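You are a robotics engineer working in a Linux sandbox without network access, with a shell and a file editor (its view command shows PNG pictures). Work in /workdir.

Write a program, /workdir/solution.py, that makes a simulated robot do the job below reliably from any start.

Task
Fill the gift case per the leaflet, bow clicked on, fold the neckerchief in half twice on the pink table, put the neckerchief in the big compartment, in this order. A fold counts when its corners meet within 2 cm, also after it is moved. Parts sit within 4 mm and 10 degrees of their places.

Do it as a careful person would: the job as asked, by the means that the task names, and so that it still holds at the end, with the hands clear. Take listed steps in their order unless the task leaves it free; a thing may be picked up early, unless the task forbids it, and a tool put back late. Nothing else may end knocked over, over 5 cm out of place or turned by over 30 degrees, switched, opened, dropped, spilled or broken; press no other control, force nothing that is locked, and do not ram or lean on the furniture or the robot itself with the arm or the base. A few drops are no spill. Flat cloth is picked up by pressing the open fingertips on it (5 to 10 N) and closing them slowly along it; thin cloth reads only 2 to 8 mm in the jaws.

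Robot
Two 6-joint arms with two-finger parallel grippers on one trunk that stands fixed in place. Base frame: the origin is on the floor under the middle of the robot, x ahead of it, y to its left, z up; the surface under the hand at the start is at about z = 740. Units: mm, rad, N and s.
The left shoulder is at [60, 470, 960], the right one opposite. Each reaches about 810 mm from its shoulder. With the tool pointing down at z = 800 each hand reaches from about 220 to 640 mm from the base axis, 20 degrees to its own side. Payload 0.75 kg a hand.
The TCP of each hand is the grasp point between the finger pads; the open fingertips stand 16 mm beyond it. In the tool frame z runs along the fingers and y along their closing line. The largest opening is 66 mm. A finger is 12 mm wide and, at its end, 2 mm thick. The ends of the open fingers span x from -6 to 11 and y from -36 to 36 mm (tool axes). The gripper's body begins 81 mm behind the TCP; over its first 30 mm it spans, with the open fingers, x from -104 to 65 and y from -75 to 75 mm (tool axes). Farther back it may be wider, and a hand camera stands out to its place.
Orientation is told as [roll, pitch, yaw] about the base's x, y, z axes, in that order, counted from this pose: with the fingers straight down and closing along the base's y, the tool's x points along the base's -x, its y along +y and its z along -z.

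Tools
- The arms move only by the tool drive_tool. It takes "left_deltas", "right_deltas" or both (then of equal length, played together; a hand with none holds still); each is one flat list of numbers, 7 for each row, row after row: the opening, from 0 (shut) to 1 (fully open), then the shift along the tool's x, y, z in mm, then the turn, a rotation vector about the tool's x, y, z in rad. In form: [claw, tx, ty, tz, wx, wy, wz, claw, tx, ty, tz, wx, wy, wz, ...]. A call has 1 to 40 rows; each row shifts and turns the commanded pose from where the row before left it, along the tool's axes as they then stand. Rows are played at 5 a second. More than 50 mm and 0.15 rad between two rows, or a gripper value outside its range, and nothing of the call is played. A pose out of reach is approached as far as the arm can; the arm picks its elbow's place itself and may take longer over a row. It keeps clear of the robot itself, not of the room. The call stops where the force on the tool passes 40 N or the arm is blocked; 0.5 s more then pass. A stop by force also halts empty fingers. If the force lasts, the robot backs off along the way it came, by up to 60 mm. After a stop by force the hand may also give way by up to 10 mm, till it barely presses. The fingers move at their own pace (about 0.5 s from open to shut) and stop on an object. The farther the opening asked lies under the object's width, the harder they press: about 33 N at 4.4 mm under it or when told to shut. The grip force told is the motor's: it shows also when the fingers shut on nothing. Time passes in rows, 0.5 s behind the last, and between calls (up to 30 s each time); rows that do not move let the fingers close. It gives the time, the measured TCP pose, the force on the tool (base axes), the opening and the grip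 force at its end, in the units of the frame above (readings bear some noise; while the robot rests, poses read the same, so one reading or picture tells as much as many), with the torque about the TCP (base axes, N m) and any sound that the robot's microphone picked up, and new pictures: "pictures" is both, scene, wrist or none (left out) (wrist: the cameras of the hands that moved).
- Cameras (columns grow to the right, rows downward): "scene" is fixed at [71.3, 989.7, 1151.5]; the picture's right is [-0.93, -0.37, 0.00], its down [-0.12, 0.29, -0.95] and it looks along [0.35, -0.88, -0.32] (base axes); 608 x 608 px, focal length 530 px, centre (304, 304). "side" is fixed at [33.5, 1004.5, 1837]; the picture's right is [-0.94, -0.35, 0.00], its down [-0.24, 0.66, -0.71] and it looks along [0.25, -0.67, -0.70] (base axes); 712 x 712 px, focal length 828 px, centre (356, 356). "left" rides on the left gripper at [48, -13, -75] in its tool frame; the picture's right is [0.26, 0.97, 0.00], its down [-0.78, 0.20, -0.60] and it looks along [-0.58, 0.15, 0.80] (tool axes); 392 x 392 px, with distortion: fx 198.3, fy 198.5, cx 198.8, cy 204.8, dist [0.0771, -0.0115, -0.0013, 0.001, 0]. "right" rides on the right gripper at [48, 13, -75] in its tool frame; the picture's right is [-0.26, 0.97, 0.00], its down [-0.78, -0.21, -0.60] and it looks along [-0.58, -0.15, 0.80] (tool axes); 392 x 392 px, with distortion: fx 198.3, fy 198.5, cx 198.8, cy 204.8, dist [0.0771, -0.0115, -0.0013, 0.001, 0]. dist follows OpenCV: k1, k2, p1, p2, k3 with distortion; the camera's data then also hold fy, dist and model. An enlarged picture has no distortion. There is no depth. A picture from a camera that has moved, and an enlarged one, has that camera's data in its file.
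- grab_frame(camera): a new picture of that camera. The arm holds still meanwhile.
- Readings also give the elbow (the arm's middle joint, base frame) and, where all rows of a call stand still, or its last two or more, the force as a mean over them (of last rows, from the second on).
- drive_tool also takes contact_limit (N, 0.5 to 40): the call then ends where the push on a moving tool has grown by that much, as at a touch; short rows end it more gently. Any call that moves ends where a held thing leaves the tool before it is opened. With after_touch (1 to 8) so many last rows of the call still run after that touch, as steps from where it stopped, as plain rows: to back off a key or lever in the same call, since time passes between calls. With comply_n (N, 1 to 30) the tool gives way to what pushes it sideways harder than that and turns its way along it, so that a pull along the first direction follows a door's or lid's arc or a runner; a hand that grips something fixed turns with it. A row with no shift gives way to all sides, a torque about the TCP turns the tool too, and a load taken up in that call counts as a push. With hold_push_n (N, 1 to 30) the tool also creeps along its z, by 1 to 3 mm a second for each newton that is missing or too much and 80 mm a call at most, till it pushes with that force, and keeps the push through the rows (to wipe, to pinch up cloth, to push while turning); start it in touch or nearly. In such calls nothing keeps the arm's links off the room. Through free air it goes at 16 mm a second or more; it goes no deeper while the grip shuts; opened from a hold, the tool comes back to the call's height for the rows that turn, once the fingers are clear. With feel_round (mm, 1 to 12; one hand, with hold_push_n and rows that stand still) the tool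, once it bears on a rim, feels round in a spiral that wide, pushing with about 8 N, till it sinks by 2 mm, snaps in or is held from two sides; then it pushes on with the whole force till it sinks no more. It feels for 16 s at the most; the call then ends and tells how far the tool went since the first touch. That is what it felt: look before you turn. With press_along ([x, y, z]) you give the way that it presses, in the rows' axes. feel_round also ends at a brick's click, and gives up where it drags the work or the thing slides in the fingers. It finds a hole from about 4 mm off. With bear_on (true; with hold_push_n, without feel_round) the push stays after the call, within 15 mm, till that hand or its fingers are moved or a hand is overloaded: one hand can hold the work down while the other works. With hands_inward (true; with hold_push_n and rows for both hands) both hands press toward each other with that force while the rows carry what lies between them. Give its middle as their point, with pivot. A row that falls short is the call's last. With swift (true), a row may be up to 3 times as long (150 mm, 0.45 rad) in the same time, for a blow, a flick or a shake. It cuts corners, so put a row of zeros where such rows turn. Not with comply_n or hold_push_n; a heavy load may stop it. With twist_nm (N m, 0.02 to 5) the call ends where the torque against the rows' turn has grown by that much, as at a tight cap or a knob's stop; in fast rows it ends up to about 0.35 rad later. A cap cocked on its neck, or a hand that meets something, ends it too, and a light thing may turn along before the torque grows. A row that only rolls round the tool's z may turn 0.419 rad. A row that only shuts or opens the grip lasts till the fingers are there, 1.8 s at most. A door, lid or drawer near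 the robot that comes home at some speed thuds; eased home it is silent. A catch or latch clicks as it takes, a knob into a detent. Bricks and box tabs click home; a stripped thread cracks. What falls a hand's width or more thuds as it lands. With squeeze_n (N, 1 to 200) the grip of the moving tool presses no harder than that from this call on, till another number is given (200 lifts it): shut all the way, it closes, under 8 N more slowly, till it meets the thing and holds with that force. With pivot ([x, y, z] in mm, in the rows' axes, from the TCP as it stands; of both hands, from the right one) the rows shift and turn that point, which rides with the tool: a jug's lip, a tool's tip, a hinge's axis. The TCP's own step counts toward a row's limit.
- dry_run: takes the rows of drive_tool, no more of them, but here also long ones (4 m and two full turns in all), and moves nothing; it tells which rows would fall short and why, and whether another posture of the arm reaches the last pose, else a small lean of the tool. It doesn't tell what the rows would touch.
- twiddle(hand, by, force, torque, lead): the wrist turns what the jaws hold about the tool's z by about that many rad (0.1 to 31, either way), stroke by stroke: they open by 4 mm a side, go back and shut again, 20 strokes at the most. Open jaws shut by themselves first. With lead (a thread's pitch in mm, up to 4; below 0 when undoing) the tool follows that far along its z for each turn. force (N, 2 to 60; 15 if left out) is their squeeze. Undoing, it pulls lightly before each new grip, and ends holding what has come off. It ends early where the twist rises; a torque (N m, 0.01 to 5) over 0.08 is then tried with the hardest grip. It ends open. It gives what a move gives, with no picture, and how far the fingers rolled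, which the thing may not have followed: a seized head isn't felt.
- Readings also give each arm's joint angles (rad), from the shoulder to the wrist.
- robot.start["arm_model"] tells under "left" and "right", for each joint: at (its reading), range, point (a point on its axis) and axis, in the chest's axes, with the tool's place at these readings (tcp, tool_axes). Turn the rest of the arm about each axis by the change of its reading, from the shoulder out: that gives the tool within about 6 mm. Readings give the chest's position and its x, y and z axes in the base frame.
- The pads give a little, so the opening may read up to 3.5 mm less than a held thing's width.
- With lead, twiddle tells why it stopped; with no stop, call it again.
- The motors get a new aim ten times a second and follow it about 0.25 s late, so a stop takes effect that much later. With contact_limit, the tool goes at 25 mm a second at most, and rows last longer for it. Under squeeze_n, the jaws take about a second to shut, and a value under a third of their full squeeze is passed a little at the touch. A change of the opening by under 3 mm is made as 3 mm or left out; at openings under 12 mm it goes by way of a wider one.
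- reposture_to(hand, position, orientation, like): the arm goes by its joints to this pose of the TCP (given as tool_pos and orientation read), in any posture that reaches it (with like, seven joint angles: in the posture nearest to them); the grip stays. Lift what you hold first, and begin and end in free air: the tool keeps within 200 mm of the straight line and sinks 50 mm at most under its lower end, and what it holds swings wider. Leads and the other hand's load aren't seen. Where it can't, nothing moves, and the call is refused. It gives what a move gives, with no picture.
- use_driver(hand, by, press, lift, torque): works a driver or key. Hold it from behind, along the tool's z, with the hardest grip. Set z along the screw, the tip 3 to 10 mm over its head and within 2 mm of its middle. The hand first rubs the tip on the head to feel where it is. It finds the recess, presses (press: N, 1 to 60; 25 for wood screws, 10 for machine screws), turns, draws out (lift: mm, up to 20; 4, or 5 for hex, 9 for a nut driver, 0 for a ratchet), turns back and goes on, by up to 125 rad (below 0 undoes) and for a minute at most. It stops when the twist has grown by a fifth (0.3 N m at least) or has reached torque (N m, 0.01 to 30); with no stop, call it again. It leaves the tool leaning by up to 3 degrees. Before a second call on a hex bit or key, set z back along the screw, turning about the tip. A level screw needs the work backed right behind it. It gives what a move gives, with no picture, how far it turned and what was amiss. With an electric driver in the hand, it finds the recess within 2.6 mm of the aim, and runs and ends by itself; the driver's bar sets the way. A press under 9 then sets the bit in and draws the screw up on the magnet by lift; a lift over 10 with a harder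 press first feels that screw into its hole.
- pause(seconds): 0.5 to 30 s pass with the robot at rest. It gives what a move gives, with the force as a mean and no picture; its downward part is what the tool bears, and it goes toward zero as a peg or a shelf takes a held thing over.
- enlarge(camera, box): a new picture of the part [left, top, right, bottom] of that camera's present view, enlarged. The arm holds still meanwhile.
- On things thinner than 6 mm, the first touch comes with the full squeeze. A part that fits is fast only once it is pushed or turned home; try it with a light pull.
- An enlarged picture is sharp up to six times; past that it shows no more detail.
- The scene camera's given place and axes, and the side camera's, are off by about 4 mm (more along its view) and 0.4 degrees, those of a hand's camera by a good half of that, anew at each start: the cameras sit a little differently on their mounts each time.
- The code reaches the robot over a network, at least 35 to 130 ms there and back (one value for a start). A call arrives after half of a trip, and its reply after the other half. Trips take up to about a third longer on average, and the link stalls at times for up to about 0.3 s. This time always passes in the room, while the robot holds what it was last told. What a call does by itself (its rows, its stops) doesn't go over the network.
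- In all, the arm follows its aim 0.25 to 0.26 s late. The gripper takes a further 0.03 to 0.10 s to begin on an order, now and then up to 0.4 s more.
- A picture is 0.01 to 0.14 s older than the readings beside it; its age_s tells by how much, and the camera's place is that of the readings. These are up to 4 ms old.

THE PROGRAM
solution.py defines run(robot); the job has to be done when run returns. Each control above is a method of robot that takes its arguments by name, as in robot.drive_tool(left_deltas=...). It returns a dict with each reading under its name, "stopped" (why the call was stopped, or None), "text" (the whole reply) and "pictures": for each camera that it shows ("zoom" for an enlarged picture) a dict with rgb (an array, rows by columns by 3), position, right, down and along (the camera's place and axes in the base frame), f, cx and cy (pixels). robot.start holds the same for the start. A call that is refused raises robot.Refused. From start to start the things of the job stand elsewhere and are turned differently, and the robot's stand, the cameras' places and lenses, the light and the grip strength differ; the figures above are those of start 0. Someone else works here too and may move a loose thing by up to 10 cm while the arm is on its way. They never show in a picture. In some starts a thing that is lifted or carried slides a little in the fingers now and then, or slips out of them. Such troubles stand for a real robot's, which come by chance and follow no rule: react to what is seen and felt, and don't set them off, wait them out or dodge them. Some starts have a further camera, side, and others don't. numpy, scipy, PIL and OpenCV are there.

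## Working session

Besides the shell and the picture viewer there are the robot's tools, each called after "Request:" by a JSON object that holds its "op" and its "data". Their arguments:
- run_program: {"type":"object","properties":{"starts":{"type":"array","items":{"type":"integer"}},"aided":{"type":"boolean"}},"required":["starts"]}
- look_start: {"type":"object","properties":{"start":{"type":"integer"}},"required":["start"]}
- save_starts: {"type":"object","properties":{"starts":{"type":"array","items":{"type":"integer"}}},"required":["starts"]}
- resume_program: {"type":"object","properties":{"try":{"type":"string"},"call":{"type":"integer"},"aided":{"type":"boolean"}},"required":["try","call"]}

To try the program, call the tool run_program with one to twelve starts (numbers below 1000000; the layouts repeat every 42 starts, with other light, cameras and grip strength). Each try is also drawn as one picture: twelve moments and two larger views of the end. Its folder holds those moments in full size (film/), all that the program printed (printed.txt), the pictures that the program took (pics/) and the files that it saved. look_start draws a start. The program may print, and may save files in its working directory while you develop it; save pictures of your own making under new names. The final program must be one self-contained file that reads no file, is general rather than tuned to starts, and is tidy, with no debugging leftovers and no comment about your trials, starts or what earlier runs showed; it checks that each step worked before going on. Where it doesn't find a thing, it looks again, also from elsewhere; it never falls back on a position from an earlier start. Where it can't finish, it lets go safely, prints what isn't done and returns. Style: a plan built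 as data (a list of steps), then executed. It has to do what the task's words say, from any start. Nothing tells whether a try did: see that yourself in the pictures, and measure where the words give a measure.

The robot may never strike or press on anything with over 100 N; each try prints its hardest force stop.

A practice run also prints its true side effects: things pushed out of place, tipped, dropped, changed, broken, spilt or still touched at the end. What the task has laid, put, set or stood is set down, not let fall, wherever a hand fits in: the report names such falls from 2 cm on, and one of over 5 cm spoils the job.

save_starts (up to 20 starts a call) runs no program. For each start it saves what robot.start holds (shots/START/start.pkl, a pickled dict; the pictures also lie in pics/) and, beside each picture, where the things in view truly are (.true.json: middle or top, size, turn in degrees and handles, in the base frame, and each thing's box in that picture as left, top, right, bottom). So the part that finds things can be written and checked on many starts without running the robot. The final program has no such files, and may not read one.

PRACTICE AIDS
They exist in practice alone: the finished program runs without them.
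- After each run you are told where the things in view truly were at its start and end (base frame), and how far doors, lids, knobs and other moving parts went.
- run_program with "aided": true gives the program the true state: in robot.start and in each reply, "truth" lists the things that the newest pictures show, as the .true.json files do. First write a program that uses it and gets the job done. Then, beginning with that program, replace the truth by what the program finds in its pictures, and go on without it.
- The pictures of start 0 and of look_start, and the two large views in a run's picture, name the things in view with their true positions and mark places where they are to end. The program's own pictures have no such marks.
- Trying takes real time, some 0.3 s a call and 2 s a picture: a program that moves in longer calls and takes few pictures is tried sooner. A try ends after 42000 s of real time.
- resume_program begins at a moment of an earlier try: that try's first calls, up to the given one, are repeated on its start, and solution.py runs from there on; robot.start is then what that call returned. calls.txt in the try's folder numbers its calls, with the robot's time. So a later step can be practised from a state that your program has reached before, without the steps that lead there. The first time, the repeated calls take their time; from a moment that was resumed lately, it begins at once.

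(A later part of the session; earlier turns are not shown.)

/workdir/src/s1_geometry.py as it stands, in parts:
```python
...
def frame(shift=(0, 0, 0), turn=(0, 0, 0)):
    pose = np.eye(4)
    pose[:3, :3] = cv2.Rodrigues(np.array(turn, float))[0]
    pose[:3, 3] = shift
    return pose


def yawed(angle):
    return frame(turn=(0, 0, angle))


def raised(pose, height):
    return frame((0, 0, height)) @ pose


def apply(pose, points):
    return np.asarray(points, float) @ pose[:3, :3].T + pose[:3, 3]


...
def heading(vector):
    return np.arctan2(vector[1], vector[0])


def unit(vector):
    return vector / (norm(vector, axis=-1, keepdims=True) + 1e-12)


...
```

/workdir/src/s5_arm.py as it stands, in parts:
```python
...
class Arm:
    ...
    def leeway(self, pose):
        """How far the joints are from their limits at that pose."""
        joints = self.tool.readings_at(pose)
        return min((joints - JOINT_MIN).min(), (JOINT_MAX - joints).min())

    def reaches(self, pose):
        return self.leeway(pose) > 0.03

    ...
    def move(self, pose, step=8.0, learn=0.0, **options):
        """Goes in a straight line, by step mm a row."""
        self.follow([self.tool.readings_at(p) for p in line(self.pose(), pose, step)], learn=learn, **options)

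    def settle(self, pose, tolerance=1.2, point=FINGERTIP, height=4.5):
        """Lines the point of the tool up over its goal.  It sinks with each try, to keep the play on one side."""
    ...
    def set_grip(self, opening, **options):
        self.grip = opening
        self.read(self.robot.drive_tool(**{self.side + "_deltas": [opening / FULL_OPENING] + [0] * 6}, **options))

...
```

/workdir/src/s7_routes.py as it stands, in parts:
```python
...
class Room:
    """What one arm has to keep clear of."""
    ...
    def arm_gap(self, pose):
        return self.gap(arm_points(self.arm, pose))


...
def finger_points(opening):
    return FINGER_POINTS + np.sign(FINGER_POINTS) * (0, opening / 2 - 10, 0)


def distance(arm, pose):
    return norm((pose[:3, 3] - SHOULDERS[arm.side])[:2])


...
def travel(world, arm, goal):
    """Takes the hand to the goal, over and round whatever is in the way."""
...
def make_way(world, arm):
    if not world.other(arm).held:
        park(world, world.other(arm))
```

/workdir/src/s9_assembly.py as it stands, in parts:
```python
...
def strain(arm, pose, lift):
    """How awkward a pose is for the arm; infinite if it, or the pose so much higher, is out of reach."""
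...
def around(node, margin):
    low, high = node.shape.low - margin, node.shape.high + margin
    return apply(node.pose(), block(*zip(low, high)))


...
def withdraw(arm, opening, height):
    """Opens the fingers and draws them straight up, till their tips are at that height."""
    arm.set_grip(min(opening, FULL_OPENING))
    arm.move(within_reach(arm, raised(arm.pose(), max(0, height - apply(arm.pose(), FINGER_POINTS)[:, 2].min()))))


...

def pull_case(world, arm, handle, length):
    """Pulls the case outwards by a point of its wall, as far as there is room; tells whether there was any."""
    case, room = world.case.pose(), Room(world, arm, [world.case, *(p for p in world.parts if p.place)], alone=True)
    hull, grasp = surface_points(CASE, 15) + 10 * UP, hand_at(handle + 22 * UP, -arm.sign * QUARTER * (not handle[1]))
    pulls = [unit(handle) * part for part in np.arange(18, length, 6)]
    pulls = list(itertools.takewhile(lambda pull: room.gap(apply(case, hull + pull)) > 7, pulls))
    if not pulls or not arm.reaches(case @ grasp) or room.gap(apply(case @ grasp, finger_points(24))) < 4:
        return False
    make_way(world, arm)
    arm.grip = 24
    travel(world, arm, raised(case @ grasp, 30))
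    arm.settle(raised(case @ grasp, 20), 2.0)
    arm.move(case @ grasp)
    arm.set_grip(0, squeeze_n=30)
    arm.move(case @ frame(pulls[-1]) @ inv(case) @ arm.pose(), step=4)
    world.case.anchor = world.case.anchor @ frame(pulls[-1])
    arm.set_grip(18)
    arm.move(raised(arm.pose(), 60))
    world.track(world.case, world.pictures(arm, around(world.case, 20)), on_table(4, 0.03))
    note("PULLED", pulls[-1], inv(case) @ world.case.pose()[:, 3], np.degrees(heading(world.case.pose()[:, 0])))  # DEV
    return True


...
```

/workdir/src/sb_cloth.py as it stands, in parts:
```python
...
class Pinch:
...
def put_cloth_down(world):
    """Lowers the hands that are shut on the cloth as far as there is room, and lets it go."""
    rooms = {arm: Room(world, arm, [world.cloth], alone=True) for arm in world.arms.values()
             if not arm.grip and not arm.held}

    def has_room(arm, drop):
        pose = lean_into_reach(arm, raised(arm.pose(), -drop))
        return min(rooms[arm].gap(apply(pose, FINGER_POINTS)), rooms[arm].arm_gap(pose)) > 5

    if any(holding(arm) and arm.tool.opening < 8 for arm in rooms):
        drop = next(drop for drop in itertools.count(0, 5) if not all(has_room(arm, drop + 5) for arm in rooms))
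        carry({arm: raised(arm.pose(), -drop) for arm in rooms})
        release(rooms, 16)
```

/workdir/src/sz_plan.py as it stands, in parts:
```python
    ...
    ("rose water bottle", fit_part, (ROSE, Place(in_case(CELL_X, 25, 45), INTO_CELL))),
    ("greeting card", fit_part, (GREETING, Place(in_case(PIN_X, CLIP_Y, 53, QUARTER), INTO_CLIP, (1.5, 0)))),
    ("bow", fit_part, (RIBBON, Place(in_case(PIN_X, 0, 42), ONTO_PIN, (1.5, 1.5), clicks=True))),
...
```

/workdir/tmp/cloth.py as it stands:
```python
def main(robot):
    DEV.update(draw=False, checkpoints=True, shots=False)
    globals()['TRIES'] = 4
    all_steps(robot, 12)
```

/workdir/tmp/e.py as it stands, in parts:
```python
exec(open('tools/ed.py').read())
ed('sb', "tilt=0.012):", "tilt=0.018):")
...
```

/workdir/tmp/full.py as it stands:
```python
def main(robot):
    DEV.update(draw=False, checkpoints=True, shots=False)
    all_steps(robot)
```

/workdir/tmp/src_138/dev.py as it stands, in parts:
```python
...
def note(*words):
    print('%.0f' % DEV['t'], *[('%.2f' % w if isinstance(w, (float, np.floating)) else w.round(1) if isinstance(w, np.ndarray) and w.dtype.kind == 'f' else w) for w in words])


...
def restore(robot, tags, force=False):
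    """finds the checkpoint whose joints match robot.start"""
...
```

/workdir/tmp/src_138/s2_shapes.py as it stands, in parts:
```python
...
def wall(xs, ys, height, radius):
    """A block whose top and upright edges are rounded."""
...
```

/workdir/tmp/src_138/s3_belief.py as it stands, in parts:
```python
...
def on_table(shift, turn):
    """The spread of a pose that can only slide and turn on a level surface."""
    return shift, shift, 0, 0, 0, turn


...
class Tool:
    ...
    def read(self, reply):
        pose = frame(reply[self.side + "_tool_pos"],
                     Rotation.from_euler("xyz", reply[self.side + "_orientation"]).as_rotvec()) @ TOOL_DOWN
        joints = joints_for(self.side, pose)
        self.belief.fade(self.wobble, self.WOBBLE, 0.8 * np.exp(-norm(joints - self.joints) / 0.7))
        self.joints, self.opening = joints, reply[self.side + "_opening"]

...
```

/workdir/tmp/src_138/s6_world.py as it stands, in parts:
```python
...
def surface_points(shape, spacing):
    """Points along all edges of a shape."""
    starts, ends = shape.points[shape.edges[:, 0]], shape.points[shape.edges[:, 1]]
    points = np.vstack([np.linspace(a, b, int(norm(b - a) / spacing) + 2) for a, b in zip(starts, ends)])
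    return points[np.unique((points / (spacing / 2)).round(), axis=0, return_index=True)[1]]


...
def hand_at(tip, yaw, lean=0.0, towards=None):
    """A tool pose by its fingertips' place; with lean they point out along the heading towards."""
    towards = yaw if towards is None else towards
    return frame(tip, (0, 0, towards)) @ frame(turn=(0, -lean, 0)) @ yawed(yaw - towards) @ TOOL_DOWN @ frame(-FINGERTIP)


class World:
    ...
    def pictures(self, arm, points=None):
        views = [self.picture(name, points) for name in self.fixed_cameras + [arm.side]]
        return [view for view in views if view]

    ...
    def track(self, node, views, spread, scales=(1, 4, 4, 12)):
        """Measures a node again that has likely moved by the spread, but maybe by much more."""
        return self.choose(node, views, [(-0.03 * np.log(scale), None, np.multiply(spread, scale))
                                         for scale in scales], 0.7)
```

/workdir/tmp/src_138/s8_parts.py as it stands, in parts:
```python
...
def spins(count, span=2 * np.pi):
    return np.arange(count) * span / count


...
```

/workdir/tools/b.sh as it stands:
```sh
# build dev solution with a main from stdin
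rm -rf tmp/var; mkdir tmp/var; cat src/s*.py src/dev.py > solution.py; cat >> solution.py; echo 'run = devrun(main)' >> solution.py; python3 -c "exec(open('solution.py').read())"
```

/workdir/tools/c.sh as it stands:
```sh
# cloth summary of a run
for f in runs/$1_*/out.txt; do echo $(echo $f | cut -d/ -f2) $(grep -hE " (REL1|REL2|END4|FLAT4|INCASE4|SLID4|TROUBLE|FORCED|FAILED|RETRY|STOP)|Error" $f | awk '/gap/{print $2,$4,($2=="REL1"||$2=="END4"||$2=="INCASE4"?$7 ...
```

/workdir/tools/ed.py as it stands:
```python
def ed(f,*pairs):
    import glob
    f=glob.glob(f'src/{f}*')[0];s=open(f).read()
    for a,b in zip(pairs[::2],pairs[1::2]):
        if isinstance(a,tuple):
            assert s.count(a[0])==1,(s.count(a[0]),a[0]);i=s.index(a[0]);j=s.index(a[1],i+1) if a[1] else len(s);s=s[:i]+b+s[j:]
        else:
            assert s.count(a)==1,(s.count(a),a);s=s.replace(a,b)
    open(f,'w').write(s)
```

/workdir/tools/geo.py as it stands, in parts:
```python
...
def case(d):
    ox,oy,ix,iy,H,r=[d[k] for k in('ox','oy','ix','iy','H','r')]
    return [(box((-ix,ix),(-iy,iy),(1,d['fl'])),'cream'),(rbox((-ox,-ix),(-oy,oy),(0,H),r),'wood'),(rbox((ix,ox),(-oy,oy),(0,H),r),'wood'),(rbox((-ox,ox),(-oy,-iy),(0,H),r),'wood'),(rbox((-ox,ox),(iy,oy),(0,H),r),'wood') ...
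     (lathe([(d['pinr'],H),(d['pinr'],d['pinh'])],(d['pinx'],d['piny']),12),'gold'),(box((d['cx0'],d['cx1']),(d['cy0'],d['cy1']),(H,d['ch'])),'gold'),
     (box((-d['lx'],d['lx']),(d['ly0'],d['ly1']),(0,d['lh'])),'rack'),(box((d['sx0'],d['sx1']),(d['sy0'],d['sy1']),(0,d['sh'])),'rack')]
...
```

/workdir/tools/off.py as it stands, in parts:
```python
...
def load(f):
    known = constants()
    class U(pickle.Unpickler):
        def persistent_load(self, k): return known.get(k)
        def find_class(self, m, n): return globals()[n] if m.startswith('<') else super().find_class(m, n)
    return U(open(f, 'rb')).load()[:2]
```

```bash
cd /workdir; cp -r src tmp/src_154; python3 - <<'E'
exec(open('tools/ed.py').read())
ed('s9',('def pull_case(',None),'''def has_room(world, arm, thing, shift):
    """Whether the thing, with what has been put into it, could stand so far off on the table."""
    room = Room(world, arm, [thing, *(part for part in world.parts if part.place)], alone=True)
    return room.gap(apply(thing.pose(), surface_points(thing.shape, 15)) + shift + 10 * UP) > 5


def drag(world, arm, thing, grasp, width, shifts):
    """Grips a thing where it is that wide and slides it through the shifts; tells whether the hand could get there."""
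    pose, room = thing.pose() @ grasp, Room(world, arm, [thing], alone=True)
    if not arm.reaches(pose) or room.gap(apply(pose, finger_points(width + 17))) < 4:
        return False
    make_way(world, arm)
    arm.grip = width + 17
    travel(world, arm, raised(pose, 30))
    arm.settle(raised(pose, 20), 2.0)
    arm.move(pose)
    arm.set_grip(0, squeeze_n=30)
    pose, thing.dragged = arm.pose(), True
    for shift in shifts:
        arm.move(frame(shift) @ pose, step=4)
    thing.anchor = frame(shifts[-1]) @ thing.anchor
    withdraw(arm, width + 11, TABLE_Z + 82)
    world.track(thing, world.pictures(arm, around(thing, 20)), on_table(4, 0.03))
    note("PULLED", thing.name, shifts[-1], thing.pose()[:2, 3], np.degrees(heading(thing.pose()[:, 0])))  # DEV
    return True


def pull_case(world, arm, handle, length):
    """Pulls the case outwards by a point of its wall, as far as there is room; tells whether there was any."""
    pulls = [world.case.pose()[:3, :3] @ unit(handle) * part for part in np.arange(18, length, 3)]
    pulls = list(itertools.takewhile(lambda pull: has_room(world, arm, world.case, pull), pulls))
    grasp = hand_at(handle + 22 * UP, -arm.sign * QUARTER * (not handle[1]))
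    return pulls and drag(world, arm, world.case, grasp, 7, pulls[-1:])


def overreach(world):
    """The arm that fetches the card, and how much farther off the clip is than suits it."""
    card = next(part for part in world.parts if part.kind is GREETING)
    arm = min(world.arms.values(), key=lambda arm: distance(arm, card.pose()))
    return arm, norm((apply(world.case.pose(), (PIN_X, CLIP_Y, 0)) - arm.tool.mount.pose()[:3, 3])[:2]) - 655


def draw_case_near(world):
    """While the clip is at the very end of the arm's reach, pulls the case nearer by a corner or by its near wall."""
    for _ in range(6):
        arm, excess = overreach(world)
        if not (pull_case(world, arm, np.array([-112, 103.5 * arm.sign, 0]), min(excess, 31))
                or pull_case(world, arm, np.array([-138.5, 0, 0]), min(excess, 31, world.case.pose()[0, 3] - 345))):
            return


def draw_case_nearer(world):
    """If the long divider's rack was in the way, slides it a little aside now that it is empty, and the case after it."""
    arm, excess = overreach(world)
    if excess > 32:
        for rack in world.racks:
            shifts = [45 * np.array([np.sin(angle), arm.sign * np.cos(angle), 0]) for angle in np.arange(0, 0.9, 0.03)]
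            shifts = [shift for shift in shifts if has_room(world, arm, rack, shift)]
            if rack.shape is LONG_RACK and shifts and not rack.dragged:
                grasp = min((hand_at((0, 0, 7), yaw) for yaw in spins(2)), key=lambda g: strain(arm, rack.pose() @ g, 30))
                drag(world, arm, rack, grasp, 36, [shifts[0] * (1, 0, 0), shifts[0]])
        pull_case(world, arm, np.array([0, 103.5 * arm.sign, 0]), 2 * excess)
''')
ed('sz','''    ("greeting card"''','''    ("draw the case nearer", draw_case_nearer, ()),
    ("greeting card"''')
ed('sb','has_room(arm, drop):','can_sink(arm, drop):','has_room(arm, drop + 5)','can_sink(arm, drop + 5)')
E
sed -n '/^class Node/,/^class Tool/p' src/s3_belief.py; sed -n 1,77p src/s6_world.py; sed -n 120,132p src/s6_world.py
```

```text
class Node:
    """An uncertain pose, relative to a parent or to the base."""

    def __init__(self, belief, parent, anchor, spread, shape=None, name=""):
        self.belief, self.parent, self.anchor, self.shape, self.name = belief, parent, anchor, shape, name
        self.slots = belief.add(spread)

    def put(self, parent, anchor, spread):
        self.parent, self.anchor = parent, anchor
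        self.belief.fade(self.slots, spread)

    def loosen(self, spread):
        self.belief.loosen(self.slots, spread)

    def local(self):
        change = self.belief.mean[self.slots]
        return frame(self.anchor[:3, 3] + change[:3], change[3:]) @ frame(-self.anchor[:3, 3]) @ self.anchor

    def pose(self):
        return self.parent.pose() @ self.local() if self.parent else self.local()

    def motions(self):
        """How the pose moves with each number of the belief."""
        motions = self.parent.motions() if self.parent else np.zeros((6, len(self.belief.mean)))
        axes = self.parent.pose()[:3, :3] if self.parent else np.eye(3)
        motions[:, self.slots] = free_twists(axes, self.pose()[:3, 3])
        return motions


class Tool:


# ---------------------------------------------------------------------------------------------
# The workplace as the robot knows it
# ---------------------------------------------------------------------------------------------

def surface_points(shape, spacing):
    """Points along all edges of a shape."""
    starts, ends = shape.points[shape.edges[:, 0]], shape.points[shape.edges[:, 1]]
    points = np.vstack([np.linspace(a, b, int(norm(b - a) / spacing) + 2) for a, b in zip(starts, ends)])
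    return points[np.unique((points / (spacing / 2)).round(), axis=0, return_index=True)[1]]


ARM_POINTS = {link: surface_points(ARM_SHAPES[link], 18) for link in (3, 5)}
FINGER_POINTS = surface_points(fingers(20), 9)


def hand_at(tip, yaw, lean=0.0, towards=None):
    """A tool pose by its fingertips' place; with lean they point out along the heading towards."""
    towards = yaw if towards is None else towards
    return frame(tip, (0, 0, towards)) @ frame(turn=(0, -lean, 0)) @ yawed(yaw - towards) @ TOOL_DOWN @ frame(-FINGERTIP)


class World:
    def __init__(self, robot):
        self.robot, self.belief, self.dice = robot, Belief(), np.random.default_rng(0)
        self.arms = {side: Arm(robot, self.belief, side) for side in SHOULDERS}
        self.cameras, self.balances, self.first_views = {}, {}, {}
        self.case, self.cloth, self.racks, self.parts, self.things = None, None, [], [], []
        for name, picture in robot.start["pictures"].items():
            self.add_camera(name, picture)
        self.fixed_cameras = [name for name in self.cameras if name not in self.arms]

    def add_camera(self, name, picture):
        axes = Rotation.from_matrix(np.array([picture[key] for key in ("right", "down", "along")]).T)
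        pose = frame(picture["position"], axes.as_rotvec())
        if name in self.arms:
            tool = self.arms[name].tool
            camera = Node(self.belief, tool, inv(tool.pose()) @ pose, (2.5, 2, 3.5, 0.004, 0.004, 0.004), name=name)
        else:
            camera = Node(self.belief, None, pose, (6, 6, 6, 0.006, 0.006, 0.006), name=name)
        view = View(picture, camera)
        pixels = view.project(block(np.arange(230, 700, 10), np.arange(-450, 450, 10), [TABLE_Z]))
        colours = sample(view.rgb, pixels[view.shows(pixels)][None])[0]
        pink = (abs(tint(colours) - COLOURS["table"][0]) < (0.13, 0.18, 0.6)).all(1)
        self.cameras[name] = camera
        self.balances[name] = TABLE_RGB / np.median(colours[pink], 0) if pink.sum() > 50 else np.ones(3)
        self.first_views[name] = View(picture, camera, self.balances[name], self.arm_shapes())

    def other(self, arm):
        return next(other for other in self.arms.values() if other is not arm)

    def add(self, name, shape):
        return Node(self.belief, None, np.eye(4), np.zeros(6), shape, name)

    def forget(self, node):
        self.things = [thing for thing in self.things if thing is not node]

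    def scene(self, without=None):
        """The things on the table and the furniture, as (shape, pose)."""
        return [(TABLE, np.eye(4)), (STAND, np.eye(4))] + [(node.shape, node.pose()) for node in self.things
                                                           if node is not without]

    def arm_shapes(self):
        return [entry for arm in self.arms.values() for entry in arm.shapes()]

    def develop(self, name, picture):
        """A view in which the known things have their usual brightness."""
        view = View(picture, self.cameras[name], self.balances[name], self.arm_shapes())
        pixels = view.grid(24)
        colours, tints = cast(view, self.scene() + view.arms, pixels)[3], sample(view.tints, pixels[None])[0]
        excess = [0.0] * 10
        for colour, weight in (("table", 4), ("cream", 2), ("rack", 1), ("wood", 1), ("purple", 1)):
            misses = tints[colours == colour] - COLOURS[colour][0]
            excess += list(misses[norm(misses[:, :2], axis=1) < 0.12, 2]) * weight
        return View(picture, view.camera, self.balances[name] * np.exp(-1.1 * np.median(excess)), view.arms)

        least = max([0.04] + [0.5 * score for score, _ in candidates])
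        guesses = [(0.5 * score - 0.05, pose, spread) for score, pose in candidates if score > least]
        found = self.choose(node, views, guesses)
        if found and node not in self.things:
            self.things.append(node)
        return found

    def track(self, node, views, spread, scales=(1, 4, 4, 12)):
        """Measures a node again that has likely moved by the spread, but maybe by much more."""
        return self.choose(node, views, [(-0.03 * np.log(scale), None, np.multiply(spread, scale))
                                         for scale in scales], 0.7)
```

```bash
cd /workdir; python3 - <<'E'
exec(open('tools/ed.py').read())
ed('s9','''        if not (pull_case(world, arm, np.array([-112''','''        if not (excess < 55 and pull_case(world, arm, np.array([-112''',
'''    pose, thing.dragged = arm.pose(), True
''','''    pose = arm.pose()
    world.dragged.append(thing)
''','not rack.dragged','rack not in world.dragged','''If the long divider's rack was in the way, slides it a little aside now that it is empty, and the case after it.''','''If the clip is still too far off, slides the empty long rack a little aside, and the case after it.''')
ed('s6','self.case, self.cloth, self.racks, self.parts, self.things = None, None, [], [], []','self.case, self.cloth, self.racks, self.parts, self.things, self.dragged = None, None, [], [], [], []')
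E
sed -i 's/all_steps(robot, 12)/all_steps(robot, 13)/' tmp/cloth.py; sh tools/b.sh < tmp/full.py
```

```text
(no output)
```

Request:
{"op": "run_program", "data": {"starts": [52,75,160,162,165,171], "aided": true}}

```text
start 52: the program ran to its end; ended at 656 s after 564 calls; force stops 0; side effects: wg card is still touched; picture: runs/155_start52/film.png
truly, at the start (base frame, mm): long divider middle [415.0, 102.0, 765.0], turned 0.0 degrees; short divider middle [285.0, 233.0, 765.0], turned -90.0 degrees; short divider middle [285.0, 197.0, 765.0], turned -90.0 degrees; short divider middle [285.0, 161.0, 765.0], turned -90.0 degrees; greeting card middle [285.0, 269.0, 767.0], turned 0.0 degrees; soap box middle [464.0, 252.0, 779.0], turned 63.0 degrees; rose water bottle middle [325.0, 328.0, 785.0], turned -10.0 degrees; amber oil bottle middle [576.0, 120.0, 785.0], turned 160.0 degrees; incense box middle [530.0, 369.0, 779.0], turned 25.0 degrees; red bow middle [555.0, 192.0, 752.0], turned -157.0 degrees; neckerchief middle [455.0, -396.0, 740.0], its own corners [[272.0, -240.0, 740.0], [299.0, -579.0, 740.0], [638.0, -552.0, 740.0], [611.0, -213.0, 740.0]], 100% lying open; pink table top [580.0, -170.0, 740.0], turned -90.0 degrees; big compartment top [447.0, -55.0, 746.0], turned -90.0 degrees; gift case middle [415.0, -55.0, 765.0], turned -90.0 degrees; gift case leaflet middle [748.0, 20.0, 873.0], turned -83.0 degrees
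truly, at the end (base frame, mm): long divider middle [290.0, -46.0, 765.0], turned 91.0 degrees; short divider middle [261.0, -97.0, 765.0], turned 92.0 degrees; short divider middle [260.0, -47.0, 765.0], turned -89.0 degrees; short divider middle [259.0, 3.0, 765.0], turned -89.0 degrees; greeting card middle [287.0, 161.0, 786.0], turned 0.0 degrees; soap box middle [260.0, 27.0, 785.0], turned 1.0 degrees; rose water bottle middle [260.0, -22.0, 791.0], turned -52.0 degrees; amber oil bottle middle [260.0, -71.0, 791.0], turned 114.0 degrees; incense box middle [262.0, -123.0, 785.0], turned -88.0 degrees; red bow middle [555.0, 192.0, 752.0], turned -157.0 degrees; neckerchief middle [455.0, -396.0, 740.0], its own corners [[272.0, -240.0, 740.0], [299.0, -579.0, 740.0], [638.0, -552.0, 740.0], [611.0, -213.0, 740.0]], 100% lying open; pink table top [580.0, -170.0, 740.0], turned -90.0 degrees; big compartment top [400.0, -45.0, 746.0], turned -89.0 degrees; gift case middle [368.0, -45.0, 765.0], turned -89.0 degrees

start 75: the program ran to its end; ended at 840 s after 755 calls; force stops 0; side effects: wg card is still touched; picture: runs/155_start75/film.png
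truly, at the start (base frame, mm): long divider middle [415.0, 102.0, 765.0], turned 0.0 degrees; short divider middle [285.0, 233.0, 765.0], turned -90.0 degrees; short divider middle [285.0, 197.0, 765.0], turned -90.0 degrees; short divider middle [285.0, 161.0, 765.0], turned -90.0 degrees; greeting card middle [285.0, 269.0, 767.0], turned 0.0 degrees; soap box middle [569.0, 161.0, 779.0], turned -180.0 degrees; rose water bottle middle [471.0, 224.0, 785.0], turned -135.0 degrees; amber oil bottle middle [628.0, 270.0, 785.0], turned -143.0 degrees; incense box middle [526.0, 416.0, 779.0], turned 60.0 degrees; red bow middle [425.0, 370.0, 752.0], turned -28.0 degrees; neckerchief middle [441.0, -384.0, 740.0], its own corners [[298.0, -190.0, 740.0], [247.0, -527.0, 740.0], [584.0, -578.0, 740.0], [635.0, -241.0, 740.0]], 100% lying open; pink table top [580.0, -170.0, 740.0], turned -90.0 degrees; big compartment top [447.0, -55.0, 746.0], turned -90.0 degrees; gift case middle [415.0, -55.0, 765.0], turned -90.0 degrees
truly, at the end (base frame, mm): long divider middle [284.0, -47.0, 765.0], turned 91.0 degrees; short divider middle [255.0, -97.0, 765.0], turned 91.0 degrees; short divider middle [254.0, -48.0, 765.0], turned -89.0 degrees; short divider middle [254.0, 2.0, 765.0], turned -88.0 degrees; greeting card middle [286.0, 162.0, 786.0], turned 1.0 degrees; soap box middle [253.0, 26.0, 785.0], turned 91.0 degrees; rose water bottle middle [257.0, -25.0, 791.0], turned -179.0 degrees; amber oil bottle middle [255.0, -70.0, 791.0], turned 163.0 degrees; incense box middle [256.0, -122.0, 785.0], turned 2.0 degrees; red bow middle [425.0, 370.0, 752.0], turned -28.0 degrees; neckerchief middle [441.0, -384.0, 740.0], its own corners [[298.0, -190.0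, 740.0], [247.0, -527.0, 740.0], [584.0, -578.0, 740.0], [635.0, -241.0, 740.0]], 100% lying open; pink table top [580.0, -170.0, 740.0], turned -90.0 degrees; big compartment top [394.0, -45.0, 746.0], turned -89.0 degrees; gift case middle [363.0, -46.0, 765.0], turned -89.0 degrees

start 160: the program ran to its end; ended at 679 s after 536 calls; force stops 0; side effects: none; picture: runs/155_start160/film.png
truly, at the start (base frame, mm): long divider middle [503.0, 431.0, 759.0], turned -96.0 degrees; short divider middle [335.0, 333.0, 765.0], turned -90.0 degrees; short divider middle [335.0, 297.0, 765.0], turned -90.0 degrees; short divider middle [335.0, 261.0, 765.0], turned -90.0 degrees; greeting card middle [335.0, 369.0, 767.0], turned 0.0 degrees; soap box middle [599.0, 326.0, 779.0], turned -4.0 degrees; rose water bottle middle [636.0, 226.0, 785.0], turned 96.0 degrees; amber oil bottle middle [483.0, 262.0, 785.0], turned 165.0 degrees; incense box middle [699.0, 349.0, 779.0], turned -83.0 degrees; red bow middle [335.0, 411.0, 752.0], turned 92.0 degrees; neckerchief middle [424.0, -261.0, 740.0], its own corners [[255.0, -90.0, 740.0], [253.0, -430.0, 740.0], [593.0, -432.0, 740.0], [595.0, -92.0, 740.0]], 100% lying open; pink table top [630.0, -70.0, 740.0], turned -90.0 degrees; big compartment top [497.0, 45.0, 746.0], turned -90.0 degrees; gift case middle [465.0, 45.0, 765.0], turned -90.0 degrees
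truly, at the end (base frame, mm): long divider middle [326.0, 67.0, 765.0], turned 92.0 degrees; short divider middle [298.0, 16.0, 765.0], turned -87.0 degrees; short divider middle [298.0, 65.0, 765.0], turned -87.0 degrees; short divider middle [296.0, 115.0, 765.0], turned -87.0 degrees; greeting card middle [545.0, 15.0, 799.0], turned 92.0 degrees; soap box middle [294.0, 139.0, 785.0], turned -88.0 degrees; rose water bottle middle [297.0, 89.0, 791.0], turned 34.0 degrees; amber oil bottle middle [299.0, 39.0, 791.0], turned 111.0 degrees; incense box middle [300.0, -11.0, 785.0], turned -178.0 degrees; red bow middle [543.0, 74.0, 788.0], turned -42.0 degrees; neckerchief middle [333.0, -278.0, 742.0], its own corners [[243.0, -128.0, 751.0], [316.0, -448.0, 751.0], [503.0, -412.0, 740.0], [424.0, -82.0, 740.0]], 66% lying open; pink table top [630.0, -70.0, 740.0], turned -90.0 degrees; big compartment top [436.0, 70.0, 746.0], turned -88.0 degrees; gift case middle [405.0, 69.0, 765.0], turned -88.0 degrees

start 162: the program ran to its end; ended at 821 s after 587 calls; force stops 0; side effects: none; picture: runs/155_start162/film.png
truly, at the start (base frame, mm): long divider middle [415.0, 202.0, 765.0], turned 0.0 degrees; short divider middle [285.0, 333.0, 765.0], turned -90.0 degrees; short divider middle [285.0, 297.0, 765.0], turned -90.0 degrees; short divider middle [285.0, 261.0, 765.0], turned -90.0 degrees; greeting card middle [285.0, 369.0, 767.0], turned 0.0 degrees; soap box middle [586.0, 218.0, 779.0], turned -42.0 degrees; rose water bottle middle [364.0, 311.0, 785.0], turned 69.0 degrees; amber oil bottle middle [278.0, 431.0, 785.0], turned 112.0 degrees; incense box middle [495.0, 254.0, 779.0], turned 121.0 degrees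; red bow middle [436.0, 349.0, 752.0], turned -63.0 degrees; neckerchief middle [485.0, -300.0, 740.0], its own corners [[311.0, -134.0, 740.0], [319.0, -474.0, 740.0], [659.0, -466.0, 740.0], [651.0, -126.0, 740.0]], 100% lying open; pink table top [580.0, -70.0, 740.0], turned -90.0 degrees; big compartment top [447.0, 45.0, 746.0], turned -90.0 degrees; gift case middle [415.0, 45.0, 765.0], turned -90.0 degrees
truly, at the end (base frame, mm): long divider middle [315.0, 66.0, 765.0], turned -89.0 degrees; short divider middle [285.0, 16.0, 765.0], turned -90.0 degrees; short divider middle [285.0, 66.0, 765.0], turned -89.0 degrees; short divider middle [285.0, 116.0, 765.0], turned -89.0 degrees; greeting card middle [532.0, 9.0, 799.0], turned 91.0 degrees; soap box middle [286.0, 141.0, 785.0], turned -90.0 degrees; rose water bottle middle [284.0, 90.0, 791.0], turned 21.0 degrees; amber oil bottle middle [284.0, 40.0, 791.0], turned 67.0 degrees; incense box middle [288.0, -10.0, 785.0], turned 91.0 degrees; red bow middle [532.0, 68.0, 788.0], turned -89.0 degrees; neckerchief middle [415.0, 64.0, 750.0], its own corners [[358.0, -10.0, 747.0], [369.0, -14.0, 747.0], [363.0, -17.0, 754.0], [362.0, -11.0, 746.0]], 20% lying open; pink table top [580.0, -70.0, 740.0], turned -90.0 degrees; big compartment top [425.0, 67.0, 746.0], turned -89.0 degrees; gift case middle [393.0, 67.0, 765.0], turned -89.0 degrees

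start 165: the program ran to its end; ended at 827 s after 585 calls; force stops 0; side effects: none; picture: runs/155_start165/film.png
truly, at the start (base frame, mm): long divider middle [638.0, 354.0, 759.0], turned -96.0 degrees; short divider middle [285.0, 333.0, 765.0], turned -90.0 degrees; short divider middle [285.0, 297.0, 765.0], turned -90.0 degrees; short divider middle [285.0, 261.0, 765.0], turned -90.0 degrees; greeting card middle [285.0, 369.0, 767.0], turned 0.0 degrees; soap box middle [358.0, 476.0, 779.0], turned -132.0 degrees; rose water bottle middle [401.0, 377.0, 785.0], turned -62.0 degrees; amber oil bottle middle [575.0, 203.0, 785.0], turned 8.0 degrees; incense box middle [561.0, 333.0, 779.0], turned -42.0 degrees; red bow middle [552.0, 415.0, 752.0], turned 105.0 degrees; neckerchief middle [456.0, -298.0, 740.0], its own corners [[270.0, -145.0, 740.0], [303.0, -484.0, 740.0], [641.0, -451.0, 740.0], [609.0, -113.0, 740.0]], 100% lying open; pink table top [580.0, -70.0, 740.0], turned -90.0 degrees; big compartment top [447.0, 45.0, 746.0], turned -90.0 degrees; gift case middle [415.0, 45.0, 765.0], turned -90.0 degrees; gift case leaflet middle [714.0, -26.0, 873.0], turned -91.0 degrees
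truly, at the end (base frame, mm): long divider middle [317.0, 62.0, 765.0], turned 91.0 degrees; short divider middle [288.0, 12.0, 765.0], turned -89.0 degrees; short divider middle [287.0, 61.0, 765.0], turned -89.0 degrees; short divider middle [287.0, 111.0, 765.0], turned -89.0 degrees; greeting card middle [534.0, 6.0, 799.0], turned 91.0 degrees; soap box middle [287.0, 136.0, 785.0], turned 90.0 degrees; rose water bottle middle [286.0, 86.0, 791.0], turned -122.0 degrees; amber oil bottle middle [288.0, 37.0, 791.0], turned -6.0 degrees; incense box middle [288.0, -15.0, 785.0], turned -91.0 degrees; red bow middle [534.0, 65.0, 788.0], turned 46.0 degrees; neckerchief middle [419.0, 62.0, 750.0], its own corners [[367.0, -11.0, 752.0], [364.0, -12.0, 754.0], [365.0, -6.0, 753.0], [360.0, -7.0, 746.0]], 20% lying open; big compartment top [427.0, 64.0, 746.0], turned -89.0 degrees; gift case middle [395.0, 63.0, 765.0], turned -89.0 degrees; gift case leaflet middle [714.0, -26.0, 873.0], turned -91.0 degrees

start 171: the program ran to its end; ended at 814 s after 588 calls; force stops 0; side effects: none; picture: runs/155_start171/film.png
truly, at the start (base frame, mm): long divider middle [468.0, 384.0, 759.0], turned -105.0 degrees; short divider middle [285.0, 333.0, 765.0], turned -90.0 degrees; short divider middle [285.0, 297.0, 765.0], turned -90.0 degrees; short divider middle [285.0, 261.0, 765.0], turned -90.0 degrees; greeting card middle [285.0, 369.0, 767.0], turned 0.0 degrees; soap box middle [658.0, 245.0, 779.0], turned 167.0 degrees; rose water bottle middle [659.0, 353.0, 785.0], turned -116.0 degrees; amber oil bottle middle [554.0, 239.0, 785.0], turned -101.0 degrees; incense box middle [275.0, 497.0, 779.0], turned 113.0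 degrees; red bow middle [359.0, 325.0, 752.0], turned -66.0 degrees; neckerchief middle [482.0, -276.0, 740.0], its own corners [[321.0, -97.0, 740.0], [303.0, -437.0, 740.0], [643.0, -455.0, 740.0], [661.0, -115.0, 740.0]], 100% lying open; pink table top [580.0, -70.0, 740.0], turned -90.0 degrees; big compartment top [447.0, 45.0, 746.0], turned -90.0 degrees; gift case middle [415.0, 45.0, 765.0], turned -90.0 degrees
truly, at the end (base frame, mm): long divider middle [316.0, 67.0, 765.0], turned 90.0 degrees; short divider middle [287.0, 16.0, 765.0], turned -90.0 degrees; short divider middle [286.0, 66.0, 765.0], turned -90.0 degrees; short divider middle [287.0, 116.0, 765.0], turned -89.0 degrees; greeting card middle [534.0, 7.0, 799.0], turned 90.0 degrees; soap box middle [286.0, 141.0, 785.0], turned 90.0 degrees; rose water bottle middle [287.0, 90.0, 791.0], turned 170.0 degrees; amber oil bottle middle [288.0, 41.0, 791.0], turned -156.0 degrees; incense box middle [288.0, -9.0, 785.0], turned 1.0 degrees; red bow middle [533.0, 68.0, 788.0], turned 1.0 degrees; neckerchief middle [424.0, 67.0, 749.0], its own corners [[364.0, -7.0, 746.0], [371.0, -4.0, 750.0], [371.0, -4.0, 750.0], [366.0, -2.0, 746.0]], 20% lying open; pink table top [580.0, -70.0, 740.0], turned -90.0 degrees; big compartment top [426.0, 67.0, 746.0], turned -90.0 degrees; gift case middle [395.0, 67.0, 765.0], turned -90.0 degrees
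```

```bash
cd /workdir; sh tools/c.sh 155 | cut -c1-420; for s in 52 75; do sed -n '/STEP draw the case nearer/,/STEP greeting/p' runs/155_start$s/out.txt | cut -c1-170; done; sed -n '/STEP first fold/,$p' runs/155_start160/out.txt | grep -v candidate | cut -c1-170 | head -40
```

```text
155_start160 STOP ['stopped in row 4 (left hand): the held thing left th; TROUBLE the arm was stopped; STOP ['stopped in row 7 (left hand): the held thing left th; TROUBLE the arm was stopped; TROUBLE the neckerchief has slipped out; TROUBLE the neckerchief does not lie spread out; TROUBLE the neckerchief does not lie spread out; TROUBLE the neckerchief does not lie spread out; TROUBLE the neckerchief does not lie sp
155_start162 REL1 8 [[1,-4,3],[1,8,1]] REL2 20 END4 10 [[-1,-2,2],[3,8,2],[3,0,6]] FLAT4 9 INCASE4 12 [[-1,-4,1],[3,7,1],[6,1,8]] 0.20
155_start165 REL1 10 [[-3,-3,9],[6,9,1]] REL2 16 END4 11 [[4,7,7],[3,5,9],[-7,4,8]] FLAT4 11 INCASE4 10 [[4,7,6],[5,4,8],[-1,5,7]] 0.20
155_start171 REL1 7 [[3,-3,5],[3,6,1]] REL2 13 END4 9 [[4,0,0],[1,7,5],[0,5,5]] FLAT4 9 INCASE4 9 [[5,-2,0],[2,5,4],[2,5,4]] 0.20
155_start52 TROUBLE it lay awkwardly, and is set down elsewhere first; TROUBLE it lay awkwardly, and is set down elsewhere first; TROUBLE it lay awkwardly, and is set down elsewhere first; TROUBLE it lay awkwardly, and is set down elsewhere first; TROUBLE it lay awkwardly, and is set down elsewhere first; TROUBLE it lay awkwardly, and is set down elsewhere first; TROUBLE it lay awkwardly, and is set down elsewhere fi
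155_start75 TROUBLE its place is out of reach; RETRY short divider; RETRY short divider; RETRY short divider; TROUBLE its place is out of reach; TROUBLE its place is out of reach; TROUBLE its place is out of reach; TROUBLE its place is out of reach; RETRY short divider; TROUBLE it lay awkwardly, and is set down elsewhere first; TROUBLE it lay awkwardly, and is set down elsewhere first; TROUBLE it lay awkwardly, and i
458 STEP draw the case nearer
458 CHECKPOINT step10 353
458 STEP greeting card
633 STEP draw the case nearer
633 CHECKPOINT step10 529
633 STEP greeting card
556 STEP first fold
556 CHECKPOINT step13 444
559 PLACE [ 286. -145.]
567 STAGE [-15.8  62.4] -12.91
571 settle 0 [ 0.9  0.6 -1.9] [ 0.7  5.9 -0.4]
574 touch right [1.7 0.9 1.4] [-2.5  3.4  4.3] [-0.5  0.1  9.9]
582 STAGE [-7.2 -0.7] 1.80
586 CORNER right [[-2,0,0]]
594 CORNER left [[1,-2,0]]
597 settle 0 [-0.6  1.1 -1. ] [ 5.1 -0.6 -0.9]
600 touch right [-0.2  0.4  0.1] [ 1.7  1.3 -1.1] [-1.8 -0.1 17.3]
602 settle 1 [ 0.4 -0.4  0.7] [-2.4 -1.2 -1.8]
605 touch left [ 0.3 -0.1  0.8] [-4.9 -3.6 -6.7] [-0.1  1.3 13.8]
605 CHECKPOINT press1 475
608 SHUT [(1.6, 17.2), (1.6, 6.4)]
613 UPr1 [[-3,-11,8]]
613 TEST ['r', 'l'] [(1.6, 16.4), (0.8, 32.4)]
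613 HELD1 [[-3,-11,8]] [[0,13,7]]
620 SEEN left [[1,-1,0]]
620 SEEN right [[0,-4,0]]
first fold: the neckerchief has slipped out
622 TROUBLE the neckerchief has slipped out
632 PLACE [ 286. -145.]
first fold: the neckerchief does not lie spread out
662 TROUBLE the neckerchief does not lie spread out
662 PLACE [ 286. -145.]
first fold: the neckerchief does not lie spread out
666 TROUBLE the neckerchief does not lie spread out
666 PLACE [ 286. -145.]
first fold: the neckerchief does not lie spread out
669 TROUBLE the neckerchief does not lie spread out
669 PLACE [ 286. -145.]
first fold: the neckerchief does not lie spread out
671 TROUBLE the neckerchief does not lie spread out
671 PLACE [ 286. -145.]
first fold: the neckerchief does not lie spread out
674 TROUBLE the neckerchief does not lie spread out
674 PLACE [ 286. -145.]
first fold: the neckerchief does not lie spread out
676 TROUBLE the neckerchief does not lie spread out
```

```bash
cd /workdir; cat > tools/calls.py <<'E'
import pickle,sys,numpy as np
log=pickle.load(open('runs/%s/log.pkl'%sys.argv[1],'rb'))
for i in range(int(sys.argv[2]),int(sys.argv[3])):
    n,k,r=log[i]
    if 'left_opening' not in r:
        t=[u for u in r.get('truth') or [] if u['name']=='neckerchief']
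        if t: print(i,n,np.array(t[0]['own_corners'])[:,2].astype(int)); 
        continue
    rows={s[0]:(len(k[s])//7,round(k[s][0]*66,1),round(k[s][-7]*66,1)) for s in k if s.endswith('deltas')}
    print(i,r['time_s'],n[:5],rows,k.get('squeeze_n',''),'L',r['left_opening'],r['left_finger_force'],'z',r['left_tool_pos'][2],'R',r['right_opening'],r['right_finger_force'],(r['stopped'] or '')[:50])
E
python3 tools/calls.py 155_start160 475 500; python3 tools/calls.py 151_start153 390 402; grep -E "TEST.*(2[6-9]|3[0-9])\.[0-9]\)" runs/1[2-5]*/out.txt | cut -c1-100
```

```text
475 605.0 drive {'l': (5, 34.0, 34.0)}  L 33.5 0.1 z 762.6 R 33.9 0.0 
476 608.3 drive {'r': (14, 34.0, 0.0), 'l': (14, 34.0, 0.0)} 200 L 1.6 6.4 z 761.9 R 1.6 17.2 
477 609.8 drive {'r': (2, 0, 0), 'l': (2, 0, 0)} 16 L 1.2 33.6 z 761.9 R 1.6 17.0 
478 610.7 drive {'r': (2, 0, 0), 'l': (2, 0, 0)} 15 L 1.2 33.2 z 761.9 R 1.6 16.9 
479 612.7 drive {'r': (7, 0.0, 0.0), 'l': (7, 0.0, 0.0)}  L 0.8 32.4 z 787.9 R 1.6 16.4 
480 grab_frame [776 773 740 740]
481 grab_frame [776 773 740 740]
482 614.1 drive {'r': (4, 0.0, 0.0), 'l': (4, 0.0, 0.0)}  L 0.4 33.2 z 810.9 R 1.6 16.8 
483 616.9 drive {'r': (10, 0.0, 0.0), 'l': (10, 0.0, 0.0)}  L 0.4 32.7 z 881.2 R 1.6 17.0 
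484 619.7 drive {'r': (11, 0.0, 0.0), 'l': (11, 0.0, 0.0)}  L 0.4 33.0 z 973.2 R 1.6 17.2 
485 grab_frame [962 953 740 740]
486 grab_frame [962 953 740 740]
487 grab_frame [962 953 740 740]
488 grab_frame [962 953 740 740]
489 622.0 drive {'r': (7, 0.0, 0.0), 'l': (7, 0.0, 0.0)}  L 0.0 31.0 z 935.7 R 1.6 17.1 
490 626.3 drive {'l': (18, 0.0, 0.0), 'r': (18, 0.0, 0.0)}  L 0.0 31.1 z 775.4 R 1.6 17.1 
491 627.5 drive {'l': (2, 16.0, 16.0), 'r': (2, 16.0, 16.0)}  L 16.0 0.1 z 771.9 R 15.6 0.0 
492 630.0 drive {'l': (10, 16.0, 16.0), 'r': (10, 16.0, 16.0)}  L 16.0 0.1 z 794.9 R 15.6 0.0 
493 632.0 drive {'l': (7, 16.0, 16.0), 'r': (7, 16.0, 16.0)}  L 16.0 0.1 z 871.2 R 15.6 0.1 
494 638.1 drive {'l': (26, 16.0, 16.0)}  L 16.0 0.2 z 974.9 R 15.6 0.0 
495 642.4 drive {'r': (19, 66.0, 66.0)}  L 16.0 0.1 z 975.2 R 65.9 0.1 
496 enlarge [751 751 740 740]
497 enlarge [751 751 740 740]
498 enlarge [751 751 740 740]
499 646.2 drive {'r': (13, 66.0, 66.0)}  L 16.0 0.1 z 975.2 R 65.9 0.1 
390 474.1 drive {'l': (5, 34.0, 34.0)}  L 34.2 0.0 z 765.9 R 33.5 0.1 
391 477.5 drive {'r': (14, 34.0, 0.0), 'l': (14, 34.0, 0.0)} 200 L 1.6 5.2 z 764.4 R 1.6 11.0 
392 478.9 drive {'r': (4, 0, 0), 'l': (4, 0, 0)} 15 L 1.1 32.7 z 764.8 R 1.6 16.6 
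393 481.1 drive {'r': (7, 0.0, 0.0), 'l': (7, 0.0, 0.0)}  L 0.7 33.4 z 793.1 R 1.6 16.7 
394 grab_frame [774 775 740 740]
395 grab_frame [774 775 740 740]
396 482.6 drive {'r': (4, 0.0, 0.0), 'l': (4, 0.0, 0.0)}  L 0.7 33.0 z 816.1 R 1.6 17.3 
397 485.1 drive {'r': (10, 0.0, 0.0), 'l': (10, 0.0, 0.0)}  L 0.7 32.8 z 884.9 R 1.6 16.4 
398 487.9 drive {'r': (11, 0.0, 0.0), 'l': (11, 0.0, 0.0)}  L 0.5 33.3 z 972.8 R 1.6 16.2 
399 492.4 drive {'l': (19, 0.0, 0.0), 'r': (19, 0.0, 0.0)}  L 0.5 32.9 z 802.1 R 1.6 17.2 
400 493.6 drive {'l': (2, 16.0, 16.0), 'r': (2, 16.0, 16.0)}  L 15.7 0.0 z 801.3 R 15.7 0.1 
401 496.1 drive {'l': (10, 16.0, 16.0), 'r': (10, 16.0, 16.0)}  L 15.7 0.1 z 824.9 R 15.7 0.0 
runs/141_start40/out.txt:729 TEST ['r', 'l'] [(1.8, 16.4), (0.6, 32.8)]
runs/151_start153/out.txt:481 TEST ['r', 'l'] [(1.6, 16.7), (0.7, 33.4)]
runs/151_start157/out.txt:515 TEST ['r', 'l'] [(1.6, 19.2), (0.7, 33.1)]
runs/155_start160/out.txt:613 TEST ['r', 'l'] [(1.6, 16.4), (0.8, 32.4)]
```

```bash
cd /workdir; cat tools/off.py; cat > tmp/a.py <<'E'
import sys; sys.argv=['x']
exec(''.join(open(f).read() for f in sorted(__import__('glob').glob('src/s*.py')))+open('src/dev.py').read())
for run,c in (('155_start52',353),('155_start75',529)):
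    log=pickle.load(open('runs/%s/log.pkl'%run,'rb'))
    class R: start=next(log[i][2] for i in range(c,0,-1) if 'left_opening' in log[i][2]); Refused=KeyError
    world,_=restore(R,run+'/cp_step10')
    arm,ex=overreach(world); print(ex,world.case.pose()[:3,3],[(r.name,r.pose()[:2,3],np.degrees(heading(r.pose()[:,0]))) for r in world.racks])
    rack=world.racks[0]
    print([round(a,2) for a in np.arange(0,0.9,0.03) if has_room(world,arm,rack,45*np.array([np.sin(a),np.cos(a),0]))])
    room=Room(world,arm,[rack],alone=True)
    for x in (0,60,90):
      for z in (7,10):
        g=rack.pose()@hand_at((x,0,z),0); print(x,z,arm.reaches(g),[round(room.gap(apply(g,finger_points(w))),1) for w in (53,48)],room.arm_gap(g))
    print([has_room(world,arm,world.case,np.array([0,y,0])) for y in (15,18,21)])
E
python3 tmp/a.py; grep -E "TROUBLE|STEP|PULLED|PLAN|take" runs/155_start75/out.txt | cut -c1-130 | head -32
```

```text
# offline: exec(open('tools/off.py').read()); world, extra = load('runs/.../cp_x.pkl')
import glob, sys, types, pickle
src = ''.join(open(f).read() for f in sorted(glob.glob('src/s*.py')) + ['src/dev.py'])
exec(src)
def load(f):
    known = constants()
    class U(pickle.Unpickler):
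        def persistent_load(self, k): return known.get(k)
        def find_class(self, m, n): return globals()[n] if m.startswith('<') else super().find_class(m, n)
    return U(open(f, 'rb')).load()[:2]
0 STEP look round
47 STEP draw the case near
84 PULLED gift case [-30.  -0.   0.] [388.2 -49.5] 0.81
96 PULLED gift case [-30.   -0.4   0. ] [363.3 -48.4] 1.51
107 PULLED gift case [-18.   -0.5   0. ] [361.  -47.5] 1.80
107 STEP long divider
110 PLAN long divider 0.95
110 take long divider left [-44.   47.3  69.9   0.   62.8 -44.1] 0.00
145 STEP short divider
149 PLAN short divider 0.76
149 take short divider left [-53.6  25.3 112.8   0.   41.9 -53.6] 0.00
185 STEP short divider
188 PLAN short divider 0.84
188 take short divider left [-50.1  21.7 119.5   0.   38.8 -50.2] 0.00
223 STEP short divider
227 PLAN short divider 1.99
227 take short divider left [-41.7  22.4 119.5  -9.3  46.  -34.9] 10.00
240 TROUBLE its place is out of reach
280 PLAN short divider 1.94
280 take short divider left [-49.4  29.1 106.6  -9.5  51.5 -43. ] 10.05
319 TROUBLE its place is out of reach
344 PLAN short divider 2.04
344 take short divider left [-49.4  29.  106.8  -9.5  51.4 -43.2] 10.04
354 TROUBLE its place is out of reach
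368 PLAN short divider 2.09
368 take short divider left [-49.3  29.  106.7  -9.6  51.3 -42.8] 10.02
382 TROUBLE its place is out of reach
398 PLAN short divider 2.09
398 take short divider left [-49.2  28.9 107.   -9.8  51.  -42.7] 10.03
411 TROUBLE its place is out of reach
425 PLAN short divider 2.10
425 take short divider left [-49.3  28.9 107.   -9.7  51.2 -42.8] 10.04Traceback (most recent call last):
  File "/workdir/tmp/a.py", line 6, in <module>
    world,_=restore(R,run+'/cp_step10')
            ~~~~~~~^^^^^^^^^^^^^^^^^^^^
  File "<string>", line 2494, in restore
ModuleNotFoundError: No module named '<run_path>'
```

```bash
cd /workdir; cat > tmp/a.py <<'E'
exec(open('tools/off.py').read())
for run,c in (('155_start52',353),('155_start75',529)):
    world,_=load('runs/'+run+'/cp_step10.pkl')
    arm,ex=overreach(world); print(ex,world.case.pose()[:3,3],[(r.name,r.pose()[:2,3],np.degrees(heading(r.pose()[:,0]))) for r in world.racks])
    rack=world.racks[0]
    print([round(float(a),2) for a in np.arange(0,0.9,0.03) if has_room(world,arm,rack,45*np.array([np.sin(a),np.cos(a),0]))])
    room=Room(world,arm,[rack],alone=True)
    for x in (0,60,90):
      for z in (7,10):
        g=rack.pose()@hand_at((x,0,z),0); print(x,z,arm.reaches(g),[round(float(room.gap(apply(g,finger_points(w)))),1) for w in (53,48)],room.arm_gap(g))
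    print([has_room(world,arm,world.case,np.array([0,y,0])) for y in (15,18,21)])
world,_=load('runs/155_start75/cp_step5.pkl')
arm=world.arms['left']; place=PLAN[5][2][1]; part=[p for p in world.parts if p.kind is SHORT and not p.place][0]
room=Room(world,arm,[part],True)
for tilt in np.radians(range(-20,21,5)):
    for a in spins(2):
        o=place.pose(world)@yawed(a)@hand_at(SHORT.grip,0,-tilt)
        print(round(np.degrees(tilt)),round(a),'%.2f lee %.2f %.2f fg %.1f ag %.1f'%(strain(arm,o,place.height),arm.leeway(o),arm.leeway(raised(o,place.height)),room.gap(apply(o,finger_points(12)),15),room.arm_gap(o)))
E
python3 tmp/a.py
```

```text
69.55374541163212 [368.52 -45.16 740.  ] [('long rack', array([415.58, 102.22]), np.float64(0.013372234339764155)), ('short rack', array([285.69, 215.36]), np.float64(-0.06810625561465843))]
[0.45, 0.48, 0.51, 0.54, 0.57, 0.6, 0.63, 0.66, 0.69, 0.72, 0.75, 0.78, 0.81, 0.84, 0.87, 0.9]
0 7 True [1.4, 3.3] 30.0
0 10 True [3.4, 5.3] 30.0
60 7 True [0.7, 2.5] 30.0
60 10 True [2.4, 4.6] 30.0
90 7 True [0.5, 2.1] 30.0
90 10 True [1.9, 4.3] 30.0
[np.True_, np.False_, np.False_]
71.16413532408922 [360.24 -44.83 740.  ] [('long rack', array([412.55, 103.21]), np.float64(0.040850665045952514)), ('short rack', array([282.45, 216.18]), np.float64(0.028735929041748518))]
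[0.45, 0.48, 0.51, 0.54, 0.57, 0.6, 0.63, 0.66, 0.69, 0.72, 0.75, 0.78, 0.81, 0.84, 0.87, 0.9]
0 7 True [1.7, 3.8] 30.0
0 10 True [3.8, 5.6] 30.0
60 7 True [1.0, 2.8] 30.0
60 10 True [2.8, 4.9] 30.0
90 7 True [0.6, 2.4] 30.0
90 10 True [2.3, 4.5] 30.0
[np.True_, np.False_, np.False_]
-20 0 1.04 lee 0.09 0.15 fg 8.8 ag 0.7
-20 3 inf lee -0.26 -0.26 fg 6.4 ag 30.0
-15 0 1.08 lee 0.07 0.10 fg 10.0 ag 6.6
-15 3 inf lee -0.26 -0.26 fg 8.6 ag 30.0
-10 0 inf lee 0.04 0.00 fg 11.3 ag 13.2
-10 3 inf lee -0.26 -0.26 fg 10.8 ag 30.0
-5 0 inf lee -0.04 -0.22 fg 12.6 ag 20.4
-5 3 inf lee -0.26 -0.26 fg 12.8 ag 30.0
0 0 inf lee -0.26 -0.26 fg 12.1 ag 28.2
0 3 inf lee -0.19 -0.26 fg 12.0 ag 30.0
5 0 inf lee -0.26 -0.26 fg 10.8 ag 30.0
5 3 inf lee 0.01 -0.08 fg 10.7 ag 28.9
10 0 inf lee -0.26 -0.26 fg 9.4 ag 30.0
10 3 1.24 lee 0.06 0.05 fg 9.4 ag 17.0
15 0 inf lee -0.26 -0.26 fg 7.7 ag 30.0
15 3 1.04 lee 0.08 0.13 fg 8.3 ag 4.4
20 0 inf lee -0.26 -0.26 fg 6.1 ag 30.0
20 3 1.04 lee 0.10 0.16 fg 7.2 ag -8.7
```

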